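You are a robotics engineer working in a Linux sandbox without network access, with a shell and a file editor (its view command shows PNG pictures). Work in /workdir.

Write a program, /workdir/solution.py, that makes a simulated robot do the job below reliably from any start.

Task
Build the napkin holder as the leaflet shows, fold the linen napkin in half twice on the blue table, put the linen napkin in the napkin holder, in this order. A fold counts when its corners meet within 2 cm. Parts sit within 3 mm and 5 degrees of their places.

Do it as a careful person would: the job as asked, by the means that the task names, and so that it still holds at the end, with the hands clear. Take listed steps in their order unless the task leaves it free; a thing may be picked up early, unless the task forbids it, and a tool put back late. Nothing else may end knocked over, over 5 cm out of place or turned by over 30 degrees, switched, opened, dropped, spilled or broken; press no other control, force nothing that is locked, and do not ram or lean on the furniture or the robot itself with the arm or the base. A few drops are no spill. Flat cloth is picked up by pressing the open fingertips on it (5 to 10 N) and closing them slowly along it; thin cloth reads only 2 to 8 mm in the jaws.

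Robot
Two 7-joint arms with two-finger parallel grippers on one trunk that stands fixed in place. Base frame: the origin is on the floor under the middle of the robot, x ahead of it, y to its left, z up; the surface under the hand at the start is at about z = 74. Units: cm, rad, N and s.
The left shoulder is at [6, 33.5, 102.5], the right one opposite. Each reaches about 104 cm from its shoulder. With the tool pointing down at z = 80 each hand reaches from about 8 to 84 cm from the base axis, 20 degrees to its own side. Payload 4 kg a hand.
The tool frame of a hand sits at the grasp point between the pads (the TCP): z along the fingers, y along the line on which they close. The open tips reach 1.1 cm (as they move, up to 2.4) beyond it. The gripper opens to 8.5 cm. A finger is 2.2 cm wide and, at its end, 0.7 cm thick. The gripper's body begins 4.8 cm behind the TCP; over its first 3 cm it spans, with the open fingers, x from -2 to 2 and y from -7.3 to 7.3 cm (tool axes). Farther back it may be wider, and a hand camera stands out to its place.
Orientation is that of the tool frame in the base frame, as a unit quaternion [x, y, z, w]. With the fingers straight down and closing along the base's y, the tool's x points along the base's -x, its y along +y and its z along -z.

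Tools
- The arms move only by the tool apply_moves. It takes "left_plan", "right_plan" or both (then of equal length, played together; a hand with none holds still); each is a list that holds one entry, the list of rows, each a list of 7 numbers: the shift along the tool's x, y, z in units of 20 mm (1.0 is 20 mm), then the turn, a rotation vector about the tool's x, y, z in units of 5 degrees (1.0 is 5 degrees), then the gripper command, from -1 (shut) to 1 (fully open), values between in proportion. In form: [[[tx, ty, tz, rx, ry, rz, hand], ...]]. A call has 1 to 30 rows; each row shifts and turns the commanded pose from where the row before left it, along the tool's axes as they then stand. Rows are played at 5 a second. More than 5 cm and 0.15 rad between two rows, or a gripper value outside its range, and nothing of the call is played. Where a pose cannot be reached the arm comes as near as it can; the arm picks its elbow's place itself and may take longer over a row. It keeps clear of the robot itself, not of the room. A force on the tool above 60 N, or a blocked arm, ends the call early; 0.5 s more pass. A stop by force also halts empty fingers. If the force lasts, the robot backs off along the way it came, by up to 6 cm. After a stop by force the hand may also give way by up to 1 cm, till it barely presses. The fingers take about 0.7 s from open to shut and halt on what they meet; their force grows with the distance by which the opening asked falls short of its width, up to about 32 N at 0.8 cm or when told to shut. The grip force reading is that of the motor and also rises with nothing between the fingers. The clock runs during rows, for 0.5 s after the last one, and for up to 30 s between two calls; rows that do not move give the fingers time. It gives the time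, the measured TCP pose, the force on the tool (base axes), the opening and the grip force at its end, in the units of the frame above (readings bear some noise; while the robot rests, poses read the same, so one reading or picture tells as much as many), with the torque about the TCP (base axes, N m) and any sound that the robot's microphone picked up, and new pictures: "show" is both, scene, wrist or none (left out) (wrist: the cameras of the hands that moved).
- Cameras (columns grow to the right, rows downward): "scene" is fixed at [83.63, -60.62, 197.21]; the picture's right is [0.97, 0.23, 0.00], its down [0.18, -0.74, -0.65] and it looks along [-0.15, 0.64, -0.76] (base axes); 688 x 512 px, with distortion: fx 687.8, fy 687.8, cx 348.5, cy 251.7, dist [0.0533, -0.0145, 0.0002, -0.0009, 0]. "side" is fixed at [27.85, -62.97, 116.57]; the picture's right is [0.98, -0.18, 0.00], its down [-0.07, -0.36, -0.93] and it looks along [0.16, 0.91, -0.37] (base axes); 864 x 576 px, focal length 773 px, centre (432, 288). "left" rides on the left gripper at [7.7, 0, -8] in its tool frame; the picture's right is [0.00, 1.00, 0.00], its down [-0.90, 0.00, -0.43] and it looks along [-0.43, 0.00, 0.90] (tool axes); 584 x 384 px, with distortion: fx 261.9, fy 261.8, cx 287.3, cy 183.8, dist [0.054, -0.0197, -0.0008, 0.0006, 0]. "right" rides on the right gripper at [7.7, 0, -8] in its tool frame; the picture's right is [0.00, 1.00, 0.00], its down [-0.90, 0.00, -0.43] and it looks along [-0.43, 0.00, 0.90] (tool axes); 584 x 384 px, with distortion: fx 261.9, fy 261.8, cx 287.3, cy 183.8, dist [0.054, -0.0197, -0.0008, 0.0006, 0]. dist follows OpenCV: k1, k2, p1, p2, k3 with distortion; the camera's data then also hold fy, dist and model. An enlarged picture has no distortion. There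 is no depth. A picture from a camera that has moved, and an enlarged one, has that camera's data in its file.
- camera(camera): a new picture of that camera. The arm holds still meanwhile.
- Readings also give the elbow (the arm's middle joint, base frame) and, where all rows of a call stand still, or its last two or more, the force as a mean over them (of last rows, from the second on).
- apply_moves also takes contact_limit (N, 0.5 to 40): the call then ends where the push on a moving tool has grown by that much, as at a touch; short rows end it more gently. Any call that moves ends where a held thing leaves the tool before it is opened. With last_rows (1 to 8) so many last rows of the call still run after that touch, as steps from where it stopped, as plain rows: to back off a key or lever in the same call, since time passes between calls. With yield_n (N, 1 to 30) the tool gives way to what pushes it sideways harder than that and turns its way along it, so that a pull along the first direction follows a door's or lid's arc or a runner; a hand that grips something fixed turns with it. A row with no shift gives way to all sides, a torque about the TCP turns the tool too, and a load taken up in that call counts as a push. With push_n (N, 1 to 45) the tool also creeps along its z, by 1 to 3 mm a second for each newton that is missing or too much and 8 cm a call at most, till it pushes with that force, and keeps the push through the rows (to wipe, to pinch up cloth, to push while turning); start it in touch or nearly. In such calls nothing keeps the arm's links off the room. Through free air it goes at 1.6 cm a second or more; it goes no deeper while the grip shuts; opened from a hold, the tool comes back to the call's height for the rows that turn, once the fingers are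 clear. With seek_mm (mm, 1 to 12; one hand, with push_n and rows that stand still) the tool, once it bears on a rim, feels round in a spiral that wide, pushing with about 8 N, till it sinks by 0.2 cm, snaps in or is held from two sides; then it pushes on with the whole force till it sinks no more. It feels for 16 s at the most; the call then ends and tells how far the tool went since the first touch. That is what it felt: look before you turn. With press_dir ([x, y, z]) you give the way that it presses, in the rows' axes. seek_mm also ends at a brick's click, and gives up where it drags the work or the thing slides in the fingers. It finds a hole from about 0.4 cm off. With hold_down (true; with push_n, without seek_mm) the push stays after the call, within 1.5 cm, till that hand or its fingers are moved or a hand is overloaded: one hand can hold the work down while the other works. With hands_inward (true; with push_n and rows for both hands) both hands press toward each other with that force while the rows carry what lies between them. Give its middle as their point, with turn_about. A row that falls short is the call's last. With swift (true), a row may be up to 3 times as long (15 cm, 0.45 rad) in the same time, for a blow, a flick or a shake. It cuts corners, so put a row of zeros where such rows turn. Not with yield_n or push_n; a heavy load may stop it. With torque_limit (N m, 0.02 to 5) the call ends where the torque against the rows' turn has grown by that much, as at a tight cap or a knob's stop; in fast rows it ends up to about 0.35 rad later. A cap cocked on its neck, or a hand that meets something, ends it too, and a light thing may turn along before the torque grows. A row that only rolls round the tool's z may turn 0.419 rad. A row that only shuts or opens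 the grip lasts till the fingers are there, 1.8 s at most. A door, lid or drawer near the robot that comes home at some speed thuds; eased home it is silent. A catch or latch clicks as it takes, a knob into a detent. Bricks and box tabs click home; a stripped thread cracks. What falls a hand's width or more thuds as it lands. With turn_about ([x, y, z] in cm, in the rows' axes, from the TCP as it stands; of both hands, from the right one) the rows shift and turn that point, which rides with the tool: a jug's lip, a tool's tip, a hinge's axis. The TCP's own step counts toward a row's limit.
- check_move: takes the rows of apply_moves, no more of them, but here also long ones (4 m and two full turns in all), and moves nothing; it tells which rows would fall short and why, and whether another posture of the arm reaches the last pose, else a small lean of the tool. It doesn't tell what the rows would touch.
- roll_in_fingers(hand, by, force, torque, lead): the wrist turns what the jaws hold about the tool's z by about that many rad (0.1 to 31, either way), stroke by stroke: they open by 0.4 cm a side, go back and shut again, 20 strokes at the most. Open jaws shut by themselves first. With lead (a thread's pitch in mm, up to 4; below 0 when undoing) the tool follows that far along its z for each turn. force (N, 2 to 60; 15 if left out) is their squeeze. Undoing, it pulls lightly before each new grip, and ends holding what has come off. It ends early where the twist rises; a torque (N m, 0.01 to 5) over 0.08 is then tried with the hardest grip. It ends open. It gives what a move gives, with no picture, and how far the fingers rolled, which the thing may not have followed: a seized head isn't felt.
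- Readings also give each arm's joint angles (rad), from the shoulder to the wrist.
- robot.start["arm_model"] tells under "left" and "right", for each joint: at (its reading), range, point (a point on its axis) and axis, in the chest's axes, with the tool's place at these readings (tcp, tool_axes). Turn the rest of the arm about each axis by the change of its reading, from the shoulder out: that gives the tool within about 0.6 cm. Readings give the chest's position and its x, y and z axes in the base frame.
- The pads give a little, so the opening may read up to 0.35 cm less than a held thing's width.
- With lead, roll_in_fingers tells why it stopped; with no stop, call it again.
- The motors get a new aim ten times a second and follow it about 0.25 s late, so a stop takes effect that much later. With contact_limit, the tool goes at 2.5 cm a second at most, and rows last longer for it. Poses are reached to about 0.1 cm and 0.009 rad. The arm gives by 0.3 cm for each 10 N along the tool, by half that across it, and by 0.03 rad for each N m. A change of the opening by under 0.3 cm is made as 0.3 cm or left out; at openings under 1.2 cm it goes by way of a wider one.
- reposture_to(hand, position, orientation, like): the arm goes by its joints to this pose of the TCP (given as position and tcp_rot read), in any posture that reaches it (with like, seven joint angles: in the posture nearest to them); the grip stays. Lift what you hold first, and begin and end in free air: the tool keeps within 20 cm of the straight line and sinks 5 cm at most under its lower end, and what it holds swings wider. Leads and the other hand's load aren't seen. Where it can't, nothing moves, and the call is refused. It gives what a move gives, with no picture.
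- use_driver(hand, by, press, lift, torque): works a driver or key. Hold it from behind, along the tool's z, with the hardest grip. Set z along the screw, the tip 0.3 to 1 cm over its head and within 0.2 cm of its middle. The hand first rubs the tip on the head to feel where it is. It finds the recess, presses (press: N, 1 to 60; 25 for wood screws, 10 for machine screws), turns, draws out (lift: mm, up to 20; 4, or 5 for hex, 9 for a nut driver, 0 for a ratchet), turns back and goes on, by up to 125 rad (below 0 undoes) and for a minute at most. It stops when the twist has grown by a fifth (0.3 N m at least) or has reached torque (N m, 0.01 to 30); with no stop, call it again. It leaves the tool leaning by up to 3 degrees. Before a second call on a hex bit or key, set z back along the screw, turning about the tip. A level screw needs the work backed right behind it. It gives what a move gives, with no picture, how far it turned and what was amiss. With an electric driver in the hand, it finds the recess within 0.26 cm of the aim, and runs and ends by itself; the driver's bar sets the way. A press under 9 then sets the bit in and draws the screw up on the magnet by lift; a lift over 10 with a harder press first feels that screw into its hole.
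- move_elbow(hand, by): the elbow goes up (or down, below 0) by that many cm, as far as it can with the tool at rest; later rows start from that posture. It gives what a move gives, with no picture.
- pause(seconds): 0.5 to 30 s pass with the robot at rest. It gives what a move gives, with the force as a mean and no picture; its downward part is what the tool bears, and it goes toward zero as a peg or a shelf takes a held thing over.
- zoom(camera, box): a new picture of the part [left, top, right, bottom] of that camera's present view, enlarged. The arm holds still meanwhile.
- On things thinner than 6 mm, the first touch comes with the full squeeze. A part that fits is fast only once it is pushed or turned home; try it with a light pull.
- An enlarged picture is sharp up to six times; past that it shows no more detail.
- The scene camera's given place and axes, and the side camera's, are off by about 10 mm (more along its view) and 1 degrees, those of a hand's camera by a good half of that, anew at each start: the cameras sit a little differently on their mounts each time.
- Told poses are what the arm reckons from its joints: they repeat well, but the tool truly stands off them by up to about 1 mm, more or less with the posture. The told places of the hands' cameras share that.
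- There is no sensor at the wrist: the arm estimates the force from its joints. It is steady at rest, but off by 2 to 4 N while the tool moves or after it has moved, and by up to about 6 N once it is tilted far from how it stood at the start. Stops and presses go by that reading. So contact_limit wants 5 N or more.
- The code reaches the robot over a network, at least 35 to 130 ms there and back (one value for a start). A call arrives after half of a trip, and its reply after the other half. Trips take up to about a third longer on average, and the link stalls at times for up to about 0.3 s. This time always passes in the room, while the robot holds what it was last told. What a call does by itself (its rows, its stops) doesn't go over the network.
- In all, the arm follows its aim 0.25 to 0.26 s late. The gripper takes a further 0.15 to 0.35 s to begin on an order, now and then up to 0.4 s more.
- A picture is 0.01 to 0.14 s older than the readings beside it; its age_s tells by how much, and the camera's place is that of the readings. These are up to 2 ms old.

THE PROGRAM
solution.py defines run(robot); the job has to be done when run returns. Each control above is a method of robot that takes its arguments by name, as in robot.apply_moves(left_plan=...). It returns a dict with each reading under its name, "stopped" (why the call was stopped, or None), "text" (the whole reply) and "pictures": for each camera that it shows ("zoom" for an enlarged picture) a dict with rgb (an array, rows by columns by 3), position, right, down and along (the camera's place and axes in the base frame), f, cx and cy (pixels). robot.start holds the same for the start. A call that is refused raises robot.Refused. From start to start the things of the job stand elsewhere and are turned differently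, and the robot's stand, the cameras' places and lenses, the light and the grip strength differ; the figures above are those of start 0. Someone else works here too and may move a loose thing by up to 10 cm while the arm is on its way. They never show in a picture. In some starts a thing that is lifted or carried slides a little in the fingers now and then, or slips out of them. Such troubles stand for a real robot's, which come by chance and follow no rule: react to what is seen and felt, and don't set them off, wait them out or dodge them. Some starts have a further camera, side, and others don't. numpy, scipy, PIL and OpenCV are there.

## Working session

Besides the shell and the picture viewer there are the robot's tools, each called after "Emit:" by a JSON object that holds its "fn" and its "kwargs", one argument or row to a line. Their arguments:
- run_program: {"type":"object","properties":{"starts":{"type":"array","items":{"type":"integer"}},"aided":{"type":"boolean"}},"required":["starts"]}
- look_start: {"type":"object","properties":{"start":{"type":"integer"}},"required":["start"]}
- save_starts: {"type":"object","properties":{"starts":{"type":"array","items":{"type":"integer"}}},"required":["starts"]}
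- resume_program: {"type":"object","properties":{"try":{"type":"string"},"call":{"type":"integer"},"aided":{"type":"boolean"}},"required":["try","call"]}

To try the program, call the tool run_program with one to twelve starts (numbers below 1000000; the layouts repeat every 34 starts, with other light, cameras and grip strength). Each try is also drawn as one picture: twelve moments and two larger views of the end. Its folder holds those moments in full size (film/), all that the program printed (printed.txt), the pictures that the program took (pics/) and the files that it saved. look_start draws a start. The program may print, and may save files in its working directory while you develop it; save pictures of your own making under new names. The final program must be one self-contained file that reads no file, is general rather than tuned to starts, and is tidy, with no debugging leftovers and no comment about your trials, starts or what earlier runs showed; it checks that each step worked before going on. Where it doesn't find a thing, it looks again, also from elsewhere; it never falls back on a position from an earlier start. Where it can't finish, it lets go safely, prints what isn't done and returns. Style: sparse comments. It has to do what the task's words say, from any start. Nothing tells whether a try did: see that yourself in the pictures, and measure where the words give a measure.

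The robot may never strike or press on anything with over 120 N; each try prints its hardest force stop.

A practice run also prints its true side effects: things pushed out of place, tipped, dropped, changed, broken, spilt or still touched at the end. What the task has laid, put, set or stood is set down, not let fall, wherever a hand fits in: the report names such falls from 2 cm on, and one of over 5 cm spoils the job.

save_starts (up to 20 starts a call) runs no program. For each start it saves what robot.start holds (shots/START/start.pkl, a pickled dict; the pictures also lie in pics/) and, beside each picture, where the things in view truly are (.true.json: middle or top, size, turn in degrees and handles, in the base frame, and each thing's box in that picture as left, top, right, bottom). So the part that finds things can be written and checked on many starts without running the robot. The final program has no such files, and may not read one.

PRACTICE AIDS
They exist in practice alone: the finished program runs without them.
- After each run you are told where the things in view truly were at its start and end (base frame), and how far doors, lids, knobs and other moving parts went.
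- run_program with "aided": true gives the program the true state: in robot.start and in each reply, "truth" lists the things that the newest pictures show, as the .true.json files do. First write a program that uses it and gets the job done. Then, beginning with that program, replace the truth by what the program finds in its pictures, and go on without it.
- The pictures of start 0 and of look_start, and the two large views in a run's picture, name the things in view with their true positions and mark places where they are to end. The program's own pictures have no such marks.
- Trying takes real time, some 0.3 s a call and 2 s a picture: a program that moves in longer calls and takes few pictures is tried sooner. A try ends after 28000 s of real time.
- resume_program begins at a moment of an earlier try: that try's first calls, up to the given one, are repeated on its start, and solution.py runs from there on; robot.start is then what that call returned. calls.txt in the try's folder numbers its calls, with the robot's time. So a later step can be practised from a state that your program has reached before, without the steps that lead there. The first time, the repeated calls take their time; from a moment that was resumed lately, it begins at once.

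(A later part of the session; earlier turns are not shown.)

```bash
cd /workdir && wc -l src/*.py && cat mk.sh exp_full.py && cat src/base.py
```

```text
  214 src/base.py
  478 src/build.py
  131 src/cloth.py
  102 src/dbg.py
  552 src/fold.py
  240 src/parts.py
   44 src/stray.py
  110 src/vision.py
 1871 total
cat src/base.py src/vision.py src/parts.py src/stray.py src/build.py src/cloth.py src/fold.py src/dbg.py "$@" > solution.py; python3 -m py_compile solution.py

_run = run
def run(robot):
    global PATIENCE
    PATIENCE = 900
    log(time.ctime())
    try: _run(robot)
    except Exception: log(traceback.format_exc())
    log('DONE', time.ctime())
_lay = Folder.lay_out
def lay_out(self):
    _lay(self); log('lane', self.lane, self.near, self.base.centre, round(wrap(self.base.yaw, QUARTER), 2), time.ctime())
Folder.lay_out = lay_out
import itertools
import math
import time

import cv2
import numpy as np
from scipy import ndimage, optimize
from scipy.spatial.transform import Rotation as Rot

UP = np.array([0.0, 0.0, 1.0])
QUARTER, WRIST = math.pi / 2, 31.0


class Trouble(Exception):
    """The job cannot be finished."""


class Mishap(Trouble):
    """A step did not work; the work goes on from a fresh look."""


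def unit(v):
    v = np.asarray(v, float)
    return v / (np.linalg.norm(v) + 1e-12)


def dist(a, b):
    return float(np.linalg.norm(np.asarray(a, float) - np.asarray(b, float)))


def wrap(a, period=2 * math.pi):
    return (a + period / 2) % period - period / 2


def heading(a):
    return np.array([math.cos(a), math.sin(a)])


def angle_of(v):
    return math.atan2(v[1], v[0])


def perp(v):
    return np.array([-v[1], v[0]])


def spun(v, a):
    return np.asarray(v) * math.cos(a) + perp(v) * math.sin(a)


def at(xy, z):
    return np.array([xy[0], xy[1], z], float)


def turn(axis, a):
    return Rot.from_rotvec(unit(axis) * a).as_matrix()


def rotvec(R):
    return Rot.from_matrix(R).as_rotvec()


def down(yaw, tilt=(0.0, 0.0)):
    """Fingers down with the camera looking along yaw; tilt (rad, level vector) swings the tips that way."""
    return Rot.from_rotvec([tilt[1], -tilt[0], 0]).as_matrix() @ turn(UP, yaw) @ np.diag([-1.0, 1.0, -1.0])


def split(R):
    """The yaw and tilt of tool axes."""
    tilt = unit(R[:2, 2]) * math.acos(np.clip(-R[2, 2], -1, 1))
    return angle_of(-(down(0, tilt) @ np.diag([-1.0, 1.0, -1.0])).T @ R[:, 0]), tilt


def tip_reach(width):
    """How far the fingertips stand beyond the TCP at this opening."""
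    return math.sqrt(5.715 ** 2 - (width / 2 - 0.49) ** 2) - 3.25


class Leg:
    def __init__(self, p, shift, yaw, change, tilt, bend, level):
        self.p, self.shift, self.yaw, self.change, self.tilt, self.bend, self.level = p, shift, yaw, change, tilt, bend, level
        self.length, self.angle = np.linalg.norm(shift), abs(change) + np.linalg.norm(bend)

    def pose(self, t):
        lean = self.tilt + self.bend * t
        if self.level:
            lean = (1 - t) * spun(self.tilt, self.change * t) + t * spun(self.tilt + self.bend, self.change * (t - 1))
        return self.p + self.shift * t, down(self.yaw + self.change * t, lean)


class Arm:
    def __init__(self, rig, name):
        self.rig, self.name = rig, name
        self.width = 8.5
        self.shoulder = np.array([6.0, 33.5 if name == "left" else -33.5, 102.5])
        self.roll_sign = -1 if name == "left" else 1
        self.fix, self.cast = np.zeros(6), None

    def read(self, key):
        return self.rig.last[f"{self.name}_{key}"]

    p = property(lambda self: np.array(self.read("position"), float))
    R = property(lambda self: Rot.from_quat(self.read("tcp_rot")).as_matrix())
    q = property(lambda self: np.array(self.read("joint angles"), float))
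    force = property(lambda self: np.array(self.read("ft_force"), float))
    opening = property(lambda self: float(self.read("gripper_width")))

    def rows(self, poses):
        p, R, out = self.p, self.R, []
        for pn, Rn, w in poses:
            out.append([*map(float, R.T @ (pn - p) / 2), *map(float, rotvec(R.T @ Rn) / math.radians(5)),
                        float(np.clip(w / 4.25 - 1, -1, 1))])
            p, R = pn, Rn
        return out

    def bearing(self, p):
        return angle_of(np.asarray(p)[:2] - self.shoulder[:2])

    def plane(self, p, R):
        """The direction from the shoulder to the wrist."""
        return self.bearing(p - WRIST * R[:, 2])

    def wrist_room(self, p, R):
        """How far the wrist's roll stays from its stop, which lies where the camera faces the shoulder."""
        return abs(wrap(split(R)[0] - self.plane(p, R)))

    def stretch(self, p, R):
        """How far the wrist would stand beyond its reach."""
        return dist(p - WRIST * R[:, 2], self.shoulder) - 71

    def bend(self, p, R):
        """How far the wrist would be bent, with the elbow up."""
        d = p - WRIST * R[:, 2] - self.shoulder
        length = np.linalg.norm(d)
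        rise = math.asin(d[2] / length) - math.acos(np.clip((length ** 2 - 782) / (62.9 * length), -1, 1))
        return math.acos(at(unit(d[:2]) * math.cos(rise), math.sin(rise)) @ R[:, 2])

    def look(self):
        picture = self.rig.call("camera", camera=self.name)["pictures"][self.name]
        if self.cast is None:
            self.cast = View(picture, self.fix, self.opening).colour_cast()
        return View(picture, self.fix, self.opening, self.cast)

    def unwound(self, p, R):
        return self.plane(p, R) + (split(R)[0] - self.plane(p, R)) % (2 * math.pi) - 2 * math.pi

    def legs(self, goals, level=False):
        """Straight legs through the goals, rolling the way the wrist can; level keeps a held thing level."""
        p, R, out = self.p, self.R, []
        yaw, tilt = split(R)
        mid = self.plane(p, R) - math.pi + self.q[6] * self.roll_sign
        yaw = mid + wrap(yaw - mid)
        for pn, Rn in goals:
            pn, Rn = (p if pn is None else np.asarray(pn, float)), (R if Rn is None else Rn)
            change, bend = self.unwound(pn, Rn) - yaw, split(Rn)[1] - tilt
            if abs(wrap(change)) < 0.05 and dist(p, pn) < 12:
                change = wrap(change)
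            out.append(Leg(p, pn - p, yaw, change, tilt, bend, level))
            p, R, yaw, tilt = pn, Rn, yaw + change, tilt + bend
        return out

    def go(self, p=None, R=None, width=None, step=4.5, spin=0.14, **kw):
        if width is not None:
            self.width = width
        return self.via([(p, R)], step, spin, **kw)

    def via(self, goals, step=4.5, spin=0.14, level=False, **kw):
        return self.rig.move({self: goals}, step, spin, level, **kw)

    def push(self, force, rows=4, **kw):
        return self.rig.play({self: [(self.p, self.R, self.width)] * rows}, push_n=force, press_dir=[*map(float, -self.R[2])], **kw)

    def grip(self, width, rows=1, **kw):
        widths = np.linspace(self.width, width, rows + 1)[1:]
        return self.rig.play({self: [(self.p, self.R, w) for w in widths]}, **kw)


class Rig:
    def __init__(self, robot):
        self.robot = robot
        self.last = dict(robot.start)
        self.left, self.right = Arm(self, "left"), Arm(self, "right")

    def call(self, name, **kw):
        try:
            reply = getattr(self.robot, name)(**kw)
        except self.robot.Refused as refusal:
            raise Mishap(f"a call was refused: {refusal}") from refusal
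        self.last.update(reply)
        return reply

    def move(self, goals, step=4.5, spin=0.14, level=False, **kw):
        """Moves one or both hands through their goals, in step with each other."""
        paths = {arm: [] for arm in goals}
        for k, legs in enumerate(zip(*(arm.legs(g, level) for arm, g in goals.items()))):
            if k == 0 or any(leg.length > 0.2 or leg.angle > 0.002 for leg in legs):
                n = max(1, math.ceil(max(max(leg.length / step, leg.angle / spin) for leg in legs)))
                for arm, leg in zip(goals, legs):
                    paths[arm] += [(*leg.pose(t), arm.width) for t in np.arange(1, n + 1) / n]
        return self.play(paths, **kw)

    def play(self, paths, **kw):
        """Plays pose lists for one or both arms; gives the reason for a stop, if any."""
        n = max(map(len, paths.values()))
        paths = {a: ps + [ps[-1]] * (n - len(ps)) for a, ps in paths.items()}
        size = math.ceil(n / math.ceil(n / 30))
        for k in range(0, n, size):
            plans = {f"{a.name}_plan": [a.rows(ps[k:k + size])] for a, ps in paths.items()}
            reply = self.call("apply_moves", **plans, **kw)
            for a, ps in paths.items():
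                a.width = ps[k:k + size][-1][2]
            if reply["stopped"]:
                return reply["stopped"]
        return None
```

```bash
cd /workdir && cat src/fold.py
```

```text
class Folder:
    """Spreads the napkin, folds it twice and lays it in the holder, with both hands."""

    def __init__(self, builder):
        self.builder, self.rig, self.room = builder, builder.rig, builder.room
        self.left, self.right = self.hands = self.rig.left, self.rig.right
        self.near, self.span, self.misses, self.holds = self.room.near, SIDE - 2.6, 0, {}
        self.grid = Grid((self.near - 2, -22), (self.near + 56, 104), 0.15)
        self.outside = max(self.near - 7, 21)
        self.where = np.array([self.near + 19, 76.0])
        self.lay_out()

    def lay_out(self):
        """Shares out the table around the holder, as it now stands."""
        builder, room, grid = self.builder, self.room, self.grid
        self.base, self.solids = builder.base, [builder.base] + builder.seated() + builder.loose
        self.table = (room.grid.value(room.top, grid.xy) > 0.5) & ~grid.fill(self.base.footprint(), 0.5)
        self.lane = self.find_lane()
        self.track = max(self.lane + 1, min(self.lane + 6, 30))
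        self.parked = at(self.base.centre[:2] - (5, 5), 100), down(-2.2)

    def clearance(self, pose, width=0.0, leaflet=True):
        points = hand_points(*pose, width, dense=True)
        return min([self.room.leaflet_gap(points).min()] * leaflet + [s.gap(points).min() for s in self.solids])

    def find_lane(self):
        """The least y of the napkin's right hem that the leaning right hand allows."""
        for y in np.arange(self.base.footprint()[:, 1].max() + 3, 44, 0.5):
            poses = [self.drawn(y + 1)[self.right], self.hold((self.near + 3, y + 2), 0, 1.6, 0.3)[self.right],
                     pinch_pose(self.right, np.array([self.near + 20, y + 1, TABLE]), -QUARTER, 3.8, 0.3)]
            if min(self.clearance(pose, 3.8, False) for pose in poses) > 0.9:
                break
        return float(y)

    def hold(self, start, angle, height, back=0.0, splay=(0.0, 0.3)):
        """Both hands on a line from the right fingertips at start; back swings the tips against the way of laying."""
        u = heading(angle)
        return {self.left: tip_pose(self.left, at(start + u * self.span, TABLE + height), angle - math.pi, perp(u) * back - u * splay[0]),
                self.right: tip_pose(self.right, at(start, TABLE + height), angle - math.pi, perp(u) * back + u * splay[1])}

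    def drawn(self, y):
        """Both hands far out and low over the table, at the end of a draw."""
        start = np.array([self.near + 33.3, y])
        return {**self.hold(start, QUARTER, 2.2, -0.2), self.right: tip_pose(self.right, at(start, TABLE + 2.2), self.right.bearing(start) - math.pi + 0.15)}

    def across(self, y, path, back=0.0):
        """Stations for both hands, side by side, from pairs of the distance from the near edge and the height."""
        return [self.hold(np.array([max(self.near + d, self.outside), y]), QUARTER, height, back) for d, height in path]

    def carry(self, stations, step=3.0):
        arms = list(stations[0])
        stopped = self.rig.move({arm: [s[arm] for s in stations] for arm in arms}, step)
        if stopped or min(arm.opening for arm in arms) < 0.05 or max(dist(arm.p, stations[-1][arm][0]) for arm in arms) > 3:
            raise Mishap("the napkin was not carried as planned")

    def take_up_line(self, slack=0.0):
        """Notes the distance between the pinches; gives the line that they lie on."""
        start, end = tip_of(self.right)[:2], tip_of(self.left)[:2]
        self.span = dist(start, end) - slack
        return start, angle_of(end - start)

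    def see(self, height=42, spread=8.0, park=True):
        """The outline of the napkin, looked for around where it should be."""
        left, right, grid = self.left, self.right, self.grid
        lowest, seen = np.ones(grid.xy.shape[:2], np.float32), np.zeros(grid.xy.shape[:2], bool)
        spots = [self.where + Y * s for s in sorted({-spread, spread}, key=lambda s: abs(self.where[1] + s - left.p[1]))]
        spares = [np.array([self.near + 20, y]) for y in (self.lane + 10, self.lane + 35, 88)]
        left.width = 8.5
        for k in range(7):
            goals = {left: [raised(left, 86), overhead(left, spots.pop(0), height)]}
            if park and k == 0:
                goals[right] = [raised(right, 88), self.parked]
            self.rig.move(goals)
            view = left.look()
            layer, ok = grid.seen(view, yellow(view), TABLE + 0.15)
            lowest, seen = np.where(ok, np.minimum(lowest, layer), lowest), seen | ok
            if spots:
                continue
            mask = largest(grid.grown(grid.grown((lowest > 0) & seen & self.table, -0.6), 0.6))
            mask = grid.grown(mask, 0.6) & (lowest > 0) & seen & self.table
            beyond = grid.grown(mask, 0.6) & self.table & ~seen
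            if mask.sum() * grid.cell ** 2 < 60:
                if not spares:
                    break
                spots = [spares.pop(0)]
            elif beyond.sum() > 20 and k < 5 and park:
                spots = [np.median(grid.xy[beyond], 0)]
            else:
                outline = Outline(grid, mask, seen & self.table)
                self.where = outline.centre
                dbg('seen', self, outline)
                return outline
        raise Trouble("the napkin was not found on the table")

    def gather(self, poses, width, drift):
        """Presses the open fingertips on the cloth and closes them slowly; the hands drift meanwhile."""
        rig, n = self.rig, math.ceil(width / 0.9)
        rig.move({a: [(p + UP * 0.6, R), (p + UP * 0.3, R)] for a, (p, R) in poses.items()}, step=0.7)
        rig.play({a: [(a.p, a.R, width)] * 5 for a in poses}, push_n=8)
        shares = np.clip(np.arange(n + 4) / n, 0, 1)
        widths = width * (1 - shares)
        # The tips reach farther as they close, so the hand backs off in step.
        backs = [0.8 * (tip_reach(w) - tip_reach(width)) for w in widths]
        rig.play({a: [(a.p + drift * t - a.R[:, 2] * b, a.R, w) for t, b, w in zip(shares, backs, widths[1:])] for a in poses}, push_n=8)

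    def pinch(self, poses, width, drift=np.zeros(3)):
        rig = self.rig
        for arm in poses:
            arm.width = width
        rig.move({a: [raised(a, 86), within(a, at(p, 86.5), R), (p + UP * 2.5, R)] for a, (p, R) in poses.items()})
        if max(dist(a.p, p + UP * 2.5) for a, (p, R) in poses.items()) > 0.8:
            raise Mishap("the hands did not reach the napkin")
        self.gather(poses, width, drift)
        dbg('pinched', self, poses)
        if min(a.opening for a in poses) < 0.05:
            raise Mishap("a pinch came up empty")

    def test_grip(self, arms):
        self.carry([{a: within(a, a.p + UP * 3, a.R) for a in arms}], 1.5)

    def let_go(self, arms, width=4.0):
        self.rig.play({a: [(a.p, a.R, w) for w in (width / 2, width, width, width)] for a in arms})
        self.rig.move({a: [(a.p - a.R[:, 2] * 6, None), within(a, a.p - a.R[:, 2] * 8 + UP * 8 - at(X, 0) * 6, a.R)] for a in arms}, step=3)

    def move_aside(self):
        """Lifts the crumpled napkin off whatever it covers, and lays it down farther to the left."""
        left = self.left
        outline = self.see(park=False)
        spot = at(outline.centre + Y * 2, TABLE)
        goal = np.array([self.near + 17, spot[1] + (7 if spot[1] < 86 else -18), TABLE])
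        try:
            self.pinch({left: pinch_pose(left, spot, -QUARTER, 5)}, 5)
            self.carry([{left: tip_pose(left, tip, -QUARTER)} for tip in (spot + (0, 2, 14), goal + (0, 2, 14), goal + UP * 3)], 2)
        except Mishap as mishap:
            print("Moving the napkin aside:", mishap)
        self.let_go([left], 6)

    def lowest_corner(self, plumb):
        """The lowest point of the hanging napkin, from two places of the right hand's camera."""
        right, lines = self.right, []
        way = heading(right.bearing(plumb))
        right.width = 8.5
        for side in (5, -5):
            right.go(at(plumb - way * 15 + perp(way) * side, 96), down(angle_of(way) - math.pi, way * 1.15))
            self.rig.call("pause", seconds=1.0)
            view = right.look()
            cloth = np.argwhere(cv2.morphologyEx(((yellow(view) > 0) & (view.free > 0)).astype(np.uint8), cv2.MORPH_OPEN, np.ones((3, 3))))
            ground = view.ground(cloth[:, ::-1], TABLE)
            over_table = self.grid.value(self.grid.grown(self.table, -2.0) & (self.grid.xy[..., 0] < self.room.foot[0] - 3), ground) > 0.5
            mask = np.zeros(view.free.shape, bool)
            mask[tuple(cloth[over_table].T)] = True
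            if mask.sum() < 300:
                return None
            rays = view.rays(np.argwhere(largest(mask))[:, ::-1])
            rays /= np.linalg.norm(rays, axis=1, keepdims=True)
            lines.append((view.pos, unit(rays[np.argsort(rays[:, 2] / (rays[:, :2] @ way))[:8]].mean(0))))
        across = [np.eye(3) - np.outer(d, d) for _, d in lines]
        tip = np.linalg.solve(sum(across), sum(m @ p for m, (p, _) in zip(across, lines)))
        dbg('lowest', self, tip, np.linalg.norm(across[0] @ (tip - lines[0][0])))
        return tip if np.linalg.norm(across[0] @ (tip - lines[0][0])) < 1.2 and dist(tip[:2], plumb) < 13 else None

    def inset(self):
        """How far inside a hem to pinch: both fingertips on the cloth, and deeper after a miss."""
        return 2.2 + 0.6 * (self.misses % 3)

    def hang(self, outline, plumb):
        """Lifts the napkin by a hem near a corner."""
        left = self.left
        options = []
        for score, k in outline.corners() or [(0, int(np.argmax(outline.seen)))]:
            for sense in (1, -1):
                run = outline.straight(k, sense)[0]
                j = (k + sense * int(np.clip(run - 1.5, 6.5, 8.5) / Outline.STEP)) % len(outline.points)
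                spot = at(outline.points[j] + outline.inward(j) * self.inset(), TABLE)
                for yaw in angle_of(outline.inward(j)) + np.array([QUARTER, -QUARTER]):
                    pose = pinch_pose(left, spot, yaw, 3.4)
                    if outline.seen[j] and self.clearance(pose, 3.4) > 0.8 and left.stretch(*pose) < 0:
                        options.append((score + 0.3 * min(run, 11) + 0.5 * min(left.wrist_room(*pose), 2), yaw, pose))
        if not options:
            raise Trouble("the napkin lies out of reach")
        _, yaw, pose = sorted(options, key=lambda o: -o[0])[2 * self.misses % len(options)]
        self.pinch({left: pose}, 3.4)
        self.test_grip([left])
        self.carry([{left: tip_pose(left, at(tip_of(left), 88), yaw)}, {left: tip_pose(left, at((tip_of(left)[:2] + plumb) / 2, 112), -QUARTER)},
                    {left: tip_pose(left, at(plumb, 122), -QUARTER)}], 3.5)

    def catch_corner(self, plumb):
        """Takes the lowest corner of the hanging napkin with the right hand."""
        left, right = self.left, self.right
        for z in (133, 125, 117, 130, 121, 109):
            self.carry([{left: tip_pose(left, at(plumb, z), -QUARTER)}])
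            tip = self.lowest_corner(plumb)
            if tip is None:
                continue
            if tip[2] < 86:
                self.carry([{left: tip_pose(left, tip_of(left) + UP * (86 - tip[2]), -QUARTER)}], 1.5)
                tip = at(tip, 86)
            way = heading(right.bearing(tip))
            R = down(angle_of(way) - math.pi, way * 1.35)
            p = tip + UP * 2.0 - R[:, 2] * 0.4
            right.via([(p - R[:, 2] * 7, R), (p, R)], step=2)
            right.grip(0, rows=4)
            right.grip(0)
            dbg('got', self)
            if right.opening > 0.05:
                self.span = 0.97 * dist(tip_of(left), tip + UP * 2.0)
                return
            right.go(p - R[:, 2] * 8, width=8.5)
        raise Mishap("the napkin's lowest corner was not caught")

    def tauten(self, reach=SIDE - 2.5):
        """Moves the left hand outward until the hem between the hands pulls."""
        if self.span < reach - 1.5:
            pulled = self.left.go(self.left.p + at(Y, 0) * (reach - self.span), step=0.4, contact_limit=7)
            self.take_up_line(1.2 if pulled else 0)
            dbg('taut', self, bool(pulled), round(self.span, 1), self.left.force)

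    def draw(self, y):
        """Draws the hanging napkin over the table's near edge, so that it lies out behind the hands."""
        self.carry(self.across(y, ((5, 39), (-7, 38), (-7, 19), (5, 11))), 3.4)
        self.carry(self.across(y, ((23, 9),)) + [self.drawn(y)], 2.4)
        self.where = np.array([self.near + 19, y + SIDE / 2 - 1])

    def corner_pinch(self, arm, corner, along, inward):
        return pinch_pose(arm, at(corner + along * 1.3 + inward * self.inset(), TABLE), angle_of(inward) - QUARTER, 3.4)

    def shake_out(self, outline):
        """Gets two neighbouring corners of a crumpled napkin into the hands, and draws it out."""
        left, right = self.left, self.right
        plumb = np.array([self.near + 12, 53.0])
        self.hang(outline, plumb)
        self.catch_corner(plumb)
        self.draw(self.track + 2)
        self.let_go([left], 3.5)
        self.where = np.array([self.near + 12, self.track + 24])
        outline, held = self.see(40, 0, park=False), tip_of(right)[:2]
        # The first corner along the outline has no cloth lying on its hem.
        first, poses = np.argmin(np.linalg.norm(outline.points - held, axis=1)), []
        for k in sorted((k for _, k in outline.corners()), key=lambda k: (first - k) % len(outline.points)):
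            corner, along = outline.points[k], outline.straight(k, 1)[1]
            p, R = self.corner_pinch(left, corner, along, perp(along))
            if 23 < dist(corner, held) < 38 and corner[0] < held[0] - 9 and corner[1] > held[1] + 6:
                poses += [(p, R)] * bool(min(apart((p + UP * z, R), (right.p, right.R)) for z in (0, 10)) > 3)
        ends = self.near_ends(outline)
        if not poses or ends and dist(*outline.points[ends]) > 30 and outline.points[ends, 0].max() < held[0] - 9:
            return self.let_go([right])
        self.pinch({left: poses[0]}, 3.4)
        self.test_grip([left])
        start, angle = self.take_up_line()
        self.carry([{arm: within(arm, at(arm.p, 88), arm.R) for arm in self.hands},
                    self.hold(np.array([self.near + 19, self.track]), (angle + QUARTER) / 2, 26)] + self.across(self.track, ((10, 36),)))
        self.tauten()
        self.draw(self.track)
        self.let_go(self.hands)

    def near_ends(self, outline):
        """The two near corners of the outline, if both hands can take them."""
        ends = [outline.farthest(-X - 0.8 * Y), outline.farthest(-X + 0.8 * Y)]
        right, left = outline.points[ends]
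        if 15 < dist(right, left) < 44 and left[1] - right[1] > 12:
            poses = self.end_pinches(outline, ends)
            dbg('ends', self, right, left, outline.seen[ends], [(round(self.clearance(pose, 3.4), 1), round(-pose[1][2, 2], 2)) for pose in poses.values()])
< truncated lines 265-301 >
... 0.8, z), a.R) for z in (3, 12)] for a in self.hands}, step=2)

    def fold_once(self, right, left):
        u = unit(left - right)
        yaw = angle_of(u) - math.pi
        self.pinch({self.right: pinch_pose(self.right, at(right + u * 1.0, TABLE), yaw, 3.8, 0.15),
                    self.left: pinch_pose(self.left, at(left - u * 1.1, TABLE), yaw, 3.8)}, 3.8)
        self.test_grip(self.hands)
        start, angle = self.take_up_line(-0.1)
        depth = min(self.room.leaflet_gap(at((self.near, self.lane + dy), TABLE)) for dy in (0, 18)) / 0.81
        end = np.array([self.near + 2 + np.clip((depth - SIDE) / 2, 1, 2.5), self.lane + 4])
        run, splay = min(27, math.sqrt(100 ** 2 - (end[0] - 6) ** 2) - 33.5 - end[1]), (-0.2, 0.3)
        self.carry([self.hold(start, angle, 8), self.hold(start, angle, 20)])
        # The table's edge combs the far hem open.
        self.carry(self.across(self.track, ((-7, 20), (-7, 10), (2, 8), (18, 8)), 0.3))
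        dbg('combed', self)
        self.carry(self.across(self.track, ((19, 22),)) + [self.hold(end + [5, 10], 0.8, 23, 0.1), self.hold(end + Y * run, 0, 22, 0.3, splay)], 2.8)
        dbg('hung', self)
        # A shallow touchdown keeps the hems from turning under.
        self.carry([self.hold(end + Y * d, 0, h, 0.3, splay) for d, h in ((run, 21), (run - 0.5, 17.4), (13, 13.6), (7, 7), (0, 1.6))], 2)
        self.release(-Y, ((0, 0.5), (0, 1.0), (0.2, 1.4), (0.5, 1.8), (0.8, 2), (1, 2)))
        self.where = end + (self.span / 2, 7)

    def slide(self, spot, n):
        """Slides the folded napkin under the left fingertips, until this spot of it is next to the table's edge."""
        left, shift = self.left, X * (self.near + 2 - spot[0])
        p, R = pinch_pose(left, at(spot + np.maximum(shift, 0), TABLE), angle_of(n) - math.pi, 8.5)
        left.width = 8.5
        left.via([raised(left, 86), (at(p, 86), R), (p + UP * 3.5, R)])
        left.go(p + UP * 0.6, step=0.9)
        left.push(9, rows=5)
        shares = np.r_[0, 0, 0, np.linspace(0, 1, 4 + int(abs(shift[0]) / 1.2)), 1]
        self.rig.play({left: [(left.p + at(shift, 0) * t, left.R, 8.5) for t in shares]}, push_n=9)
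        left.go(left.p + UP * 4)
        self.where = self.where + shift

    def take_end(self, outline, length, overhang, depth, droop):
        """Takes the folded napkin's near end by its faces, in both hands; gives its near and its far left corner."""
        middle, n, extent, _ = outline.frame(X)
        end = middle - n * length / 2
        for _ in range(6):
            self.slide(end + n * (overhang + 2), n)
            outline = self.see(36, 0)
            stations = [np.array([self.near + d, outline.centre[1]]) for d in (2.5, length - overhang - 3)]
            a, b = (outline.hem(station, Y, 1.5) - Y * 0.2 for station in stations)
            n = unit(b - a) if length > 30 else outline.frame(X)[1]
            far = outline.hem(b - perp(n) * 3.5, n, 2.5) + perp(n) * 3.5 - n * (extent - length) / 2
            corner = np.array([far[0] - n[0] * length, a[1] - n[1] * (2.5 + overhang)])
            width = a[1] - outline.hem(stations[0], -Y, 1.5)[1] - 0.1
            end = corner - perp(n) * width / 2
            end[0] = max(end[0], corner[0])
            dbg('corner', self, corner, far, round(width, 2), round(self.near - corner[0], 2))
            if end[0] < self.near - overhang + 0.6 and corner[0] > self.near - overhang - 2:
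                deep = self.near - BESIDE_EDGE - corner[0]
                # The open side droops, so the left fingers get less of it.
                self.holds = {self.left: (deep - droop, depth), self.right: (deep - n[1] * width, width - depth)}
                if self.scoop(corner[1] - depth, corner[1] - width + depth):
                    return corner, far
                overhang += 0.5
        raise Mishap("the napkin's end could not be taken")

    def scoop(self, left_y, right_y):
        """Brings a finger of each hand up under the overhang and shuts the hands; backs out again if one stays empty."""
        hands = {self.left: (left_y, 1, -math.pi, 1.2, 7.5), self.right: (right_y, -1, 0, 0.95, 6.5)}

        def pose(arm, back, height, lean, width):
            y, side, yaw, flat, _ = hands[arm]
            return jaw_pose(np.array([self.near - BESIDE_EDGE, y + side * back, TABLE + height]), down(yaw, -Y * side * min(lean, flat)), width)

        def move(stations, *pace, **kw):
            return self.rig.move({a: [pose(a, *station, a.width) for station in stations] for a in hands}, *pace, **kw)

        def jaws(shares):
            self.rig.play({a: [(*pose(a, 0, 1.2, 1.2, hands[a][-1] * now), hands[a][-1] * then) for now, then in zip(shares, shares[1:])] for a in hands})
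        for arm in hands:
            arm.width = hands[arm][-1]
        way = [(5.5, 14, 0.9), (5.5, 1, 0.9), (5.5, -5.2, 0.9), (0, -5.2, 0.9), (0, -3.5, 0.9), (0, -1, 0.9), (0, 1.2, 1.2)]
        move(way[:2])
        if move(way[2:5], 1.0, contact_limit=12):
            raise Mishap("the hands did not get under the napkin's end")
        move(way[5:], 0.8, 0.08)
        jaws(np.clip(1 - np.arange(13) / 9, 0, 1))
        dbg('took', self)
        if min(arm.opening for arm in hands) > 0.1:
            return True
        jaws(np.clip(np.arange(13) / 9, 0, 1))
        move(way[-2:0:-1], 1.0, 0.08)
        move(way[:1])
        return False

    def turned(self, corner, yaw, share, leans, offset):
        """Both hands with the held end's left corner at this point, that share of the way through turning it over."""
        left, right, n, roll = self.left, self.right, heading(yaw), math.pi * share
        tips = {a: corner + at(n * math.cos(roll), -math.sin(roll)) * deep - at(perp(n) * side, 0) for a, (deep, side) in self.holds.items()}
        stop = left.plane(*tip_pose(left, tips[left], yaw, -perp(n) * leans[0])) - 0.35
        return {left: tip_pose(left, tips[left], min(yaw - math.pi + roll, stop), -perp(n) * leans[0]),
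                right: tip_pose(right, tips[right] + np.array(offset) * share, yaw - roll, perp(n) * leans[1], n)}

    def drop_flaps(self, arms):
        """Opens the hands, and takes the outer fingers away so that the held hems fall flat."""
        self.rig.play({a: [(a.p, a.R, 1.3)] * 2 for a in arms})
        self.rig.play({a: [(*jaw_pose(tip_of(a), a.R, w, -1), 3.2) for w in (0, 0.6, 1.3, 1.9, 1.9, 1.9)] for a in arms})

    def fold_twice(self, outline):
        left, right = self.hands
        corner, far = self.take_end(outline, SIDE, 4.1, 2.1, 0.9)
        n = unit(far - corner)
        path = ((0.14, 6.5, 0.25), (0.4, 12, 0.5), (0.62, 11.5, 0.7), (0.82, 7.5, 0.87), (0.95, 3.2, 0.97), (1, 1.1, 1))
        self.carry([self.turned(at(corner + (far - n * 0.3 - corner) * t, TABLE + h), angle_of(n), share, (1.2 - 0.25 * t, 0.95 - 0.75 * t), (0, 0.5, 0.5))
                    for t, h, share in path], 2.0)
        dbg('took', self)
        # The left hand keeps the corners in place while the right one lets go.
        self.drop_flaps([right])
        right.via([within(right, right.p - right.R[:, 2] * 5, right.R), within(right, right.p + UP * 12 - at(n + perp(n), 0) * 5, right.R)], step=1.5)
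        dbg('took', self)
        self.rig.play({left: [(*jaw_pose(tip_of(left), left.R, w), behind) for w, behind in ((0.6, 0.3), (1.2, 0.6), (1.8, 1.3), (2, 2), (2, 2), (2, 2))]})
        left.via([(left.p + at(perp(n) * 3.5, 0.1), None), within(left, left.p + at(perp(n) * 5, 9), left.R)], step=1.2)
        self.where = far - (n + perp(n)) * SIDE / 4

    def lay_in(self, outline):
        """Takes the folded napkin by its last fold and trails it over the holder's side onto the base."""
        length = outline.frame(X)[2] - 0.6
        corner, _ = self.take_end(outline, length, 5.8, 2.7, -0.3)
        yaw = wrap(self.base.yaw, QUARTER)
        n = heading(yaw)
        side = self.base.centre[:2] + perp(n) * SIDE / 4
        self.carry([self.turned(at(corner + X * d, TABLE + h), 0, share, (1.1, 0.9), (0, 0.7, 0)) for d, h, share in ((3, 9, 0.25), (9, 26, 0.5))], 2.5)
        dbg('took', self)
        path = ((-17.5, 26, 0.5, 0.9), (-17.5, 19.5, 0.5, 0.9), (-11, 17.5, 0.55, 0.9), (-4, 12.5, 0.75, 0.8), (2.5, 8, 0.9, 0.55), (length / 2 - 0.1, 3.4, 1, 0.35))
        self.carry([self.turned(at(side + n * d, TABLE + h), yaw, share, (lean, lean), (0, 0.7, 0)) for d, h, share, lean in path], 2.5)
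        dbg('took', self)
        self.drop_flaps(self.hands)
        self.rig.move({a: [within(a, a.p + UP * z, a.R) for z in (5, 12)] for a in self.hands}, 1.5)

    def put_down(self):
        """Lays whatever the hands hold on the table, and lets go."""
        rig, arms = self.rig, [a for a in self.hands if 0.05 < a.opening < 1.4]
        if any(tip_of(a)[2] > TABLE + 5 or tip_of(a)[0] < self.near for a in arms):
            if len(arms) == 1:
                idle = self.right if arms == [self.left] else self.left
                idle.go(*within(idle, idle.p - idle.R[:, 2] * 3 + UP * 4, idle.R), width=4)
                idle.via([raised(idle, 90), ASIDE if idle is self.right else tip_pose(idle, (self.near + 14, 82, 100), -QUARTER)])
            self.span = min(dist(tip_of(self.left), tip_of(self.right)), 44)
            rig.move({a: [within(a, a.p + at(X, 1) * max(self.near + 8 - a.p[0], 0), a.R)] for a in arms}, 3)
            for d, height in ((12, 48 if len(arms) == 1 else 38), (15, 22), (22, 3)):
                start = at((self.near + d, self.track + (8 if arms == [self.right] else 22)), TABLE + height)
                poses = self.across(self.track, ((d, height),))[0] if len(arms) == 2 else {arms[0]: tip_pose(arms[0], start, -2.0)}
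                rig.move({a: [poses[a]] for a in arms}, 3)
            self.where = np.array([self.near + 16, self.track + 16])
        elif arms:
            rig.move({a: [(a.p + UP * min(0, TABLE + 1.8 - tip_of(a)[2]), None)] for a in arms}, 1.5)
        self.let_go([a for a in self.hands if a in arms or tip_of(a)[2] < TABLE + 12] or [self.left])

    def look_in_holder(self):
        """Finds the holder again; gives the outline of the napkin if some of it lies there."""
        left, right, grid = self.left, self.right, self.grid
        right.width = 8.5
        if left.p[1] < self.base.centre[1] + 36:
            left.via([raised(left, 90), tip_pose(left, (self.near + 14, self.base.centre[1] + 45, 100), -QUARTER)])
        right.via([raised(right, 90), overhead(right, self.base.centre[:2], 38, -2.2)])
        view = right.look()
        self.builder.find_base([view])
        self.lay_out()
        layer, seen = grid.seen(view, lemon(view), BASE_TOP + 0.4)
        cloth = grid.grown(grid.grown((layer > 0) & seen, -0.45), 0.45) & grid.fill(self.base.footprint(), 3)
        if np.sum(cloth & grid.fill(self.base.footprint(), -2.5)) * grid.cell ** 2 < 25:
            return None
        return Outline(grid, largest(cloth), seen)

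    def fetch(self, outline):
        """Takes the napkin off the holder and back to the table."""
        left, skew = self.left, wrap(self.base.yaw, QUARTER)
        spots = self.base.points([(x, y, 1.2) for x in np.arange(-8, 8.1) for y in np.arange(-8, 8.1)])
        depths = np.minimum(self.grid.value(self.grid.depth(self.grid.fill(outline.points)), spots), 4.5)
        poses = [(depth, pinch_pose(left, spot, skew - QUARTER, 5)) for depth, spot in zip(depths, spots) if depth > 1]
        options = [(depth + min(gap, 3), pose) for depth, pose in poses
                   if (gap := min(part.gap(hand_points(*pose, 5, dense=True)).min() for part in self.solids[1:])) > 0.5]
        if options:
            self.right.go(*ASIDE)
            self.pinch({left: sorted(options, key=lambda o: -o[0])[3 * self.misses % len(options)][1]}, 5)
            self.carry([{left: tip_pose(left, at(tip_of(left), 106), -QUARTER)}], 2)
            self.put_down()

    def fold_and_stow(self, middles):
        dbg('flat', self)
        self.fold_once(*middles)
        outline = self.see(40, 0)
        _, _, length, width = outline.frame(X)
        if not SIDE - 0.6 < length < SIDE + 1.5 or not SIDE / 2 - 0.3 < width < SIDE / 2 + 1.3:
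            raise Mishap("the first fold is not even")
        self.fold_twice(outline)
        outline = self.see(34, 0)
        _, _, length, width = outline.frame(X)
        if not SIDE / 2 - 0.8 < length < SIDE / 2 + 1.4 or width > SIDE / 2 + 1.8:
            raise Mishap("the second fold is not even")
        self.look_in_holder()
        self.right.go(*self.parked)
        self.lay_in(outline)
        outline = self.look_in_holder()
        dbg('stowed', self, outline)
        if not outline or outline.area < 0.2 * SIDE ** 2 or max(outline.frame(X)[2:]) > SIDE / 2 + 2.3:
            raise Mishap("the napkin does not lie folded in the holder")
        if np.abs((outline.points - self.base.centre[:2]) @ self.base.axes[:2, :2]).max() > SOCKET + 0.6:
            raise Mishap("the napkin lies over the holder's side")

    def work(self):
        areas, upset = [], False
        while self.rig.last["t"] < PATIENCE:
            try:
                stray = upset and self.look_in_holder()
                if stray:
                    self.fetch(stray)
                outline = self.see()
                area = outline.area / SIDE ** 2
                ends = self.near_ends(outline) if area > 0.42 else None
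                middles = ends and area > 0.87 and self.middles(outline, ends)
                if middles:
                    areas = []
                    return self.fold_and_stow(middles)
                stuck = areas and area < areas[-1] + 0.03 and (area < 0.87 or len(areas) > 3)
                dbg('round', self, int(bool(ends and not stuck)))
                if ends and not stuck:
                    self.draw_again(outline, ends)
                    areas.append(area)
                else:
                    self.shake_out(outline)
                    areas = []
                self.misses, upset = 0, False
            except Mishap as mishap:
                print("Starting over:", mishap)
                dbg('mishap', self, mishap)
                self.misses, upset = self.misses + 1, True
                self.put_down()
        raise Trouble("the napkin did not come to lie evenly folded in the holder")


def run(robot):
    rig = Rig(robot)
    builder, folder = Builder(rig), None
    try:
        builder.build()
        builder.make_room()
        folder = Folder(builder)
        folder.work()
        print("The holder is built, and the napkin lies in it, folded twice.")
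    except Trouble as trouble:
        print(f"Stopped, because {trouble}. Not done:", *["building the holder,"] * (len(builder.filled) < 7), "folding the napkin and putting it in.")
        if builder.holding():
            builder.set_down(builder.origin)
        elif folder:
            folder.put_down()
    rig.move({arm: [raised(arm, 100)] for arm in (rig.left, rig.right)})
```

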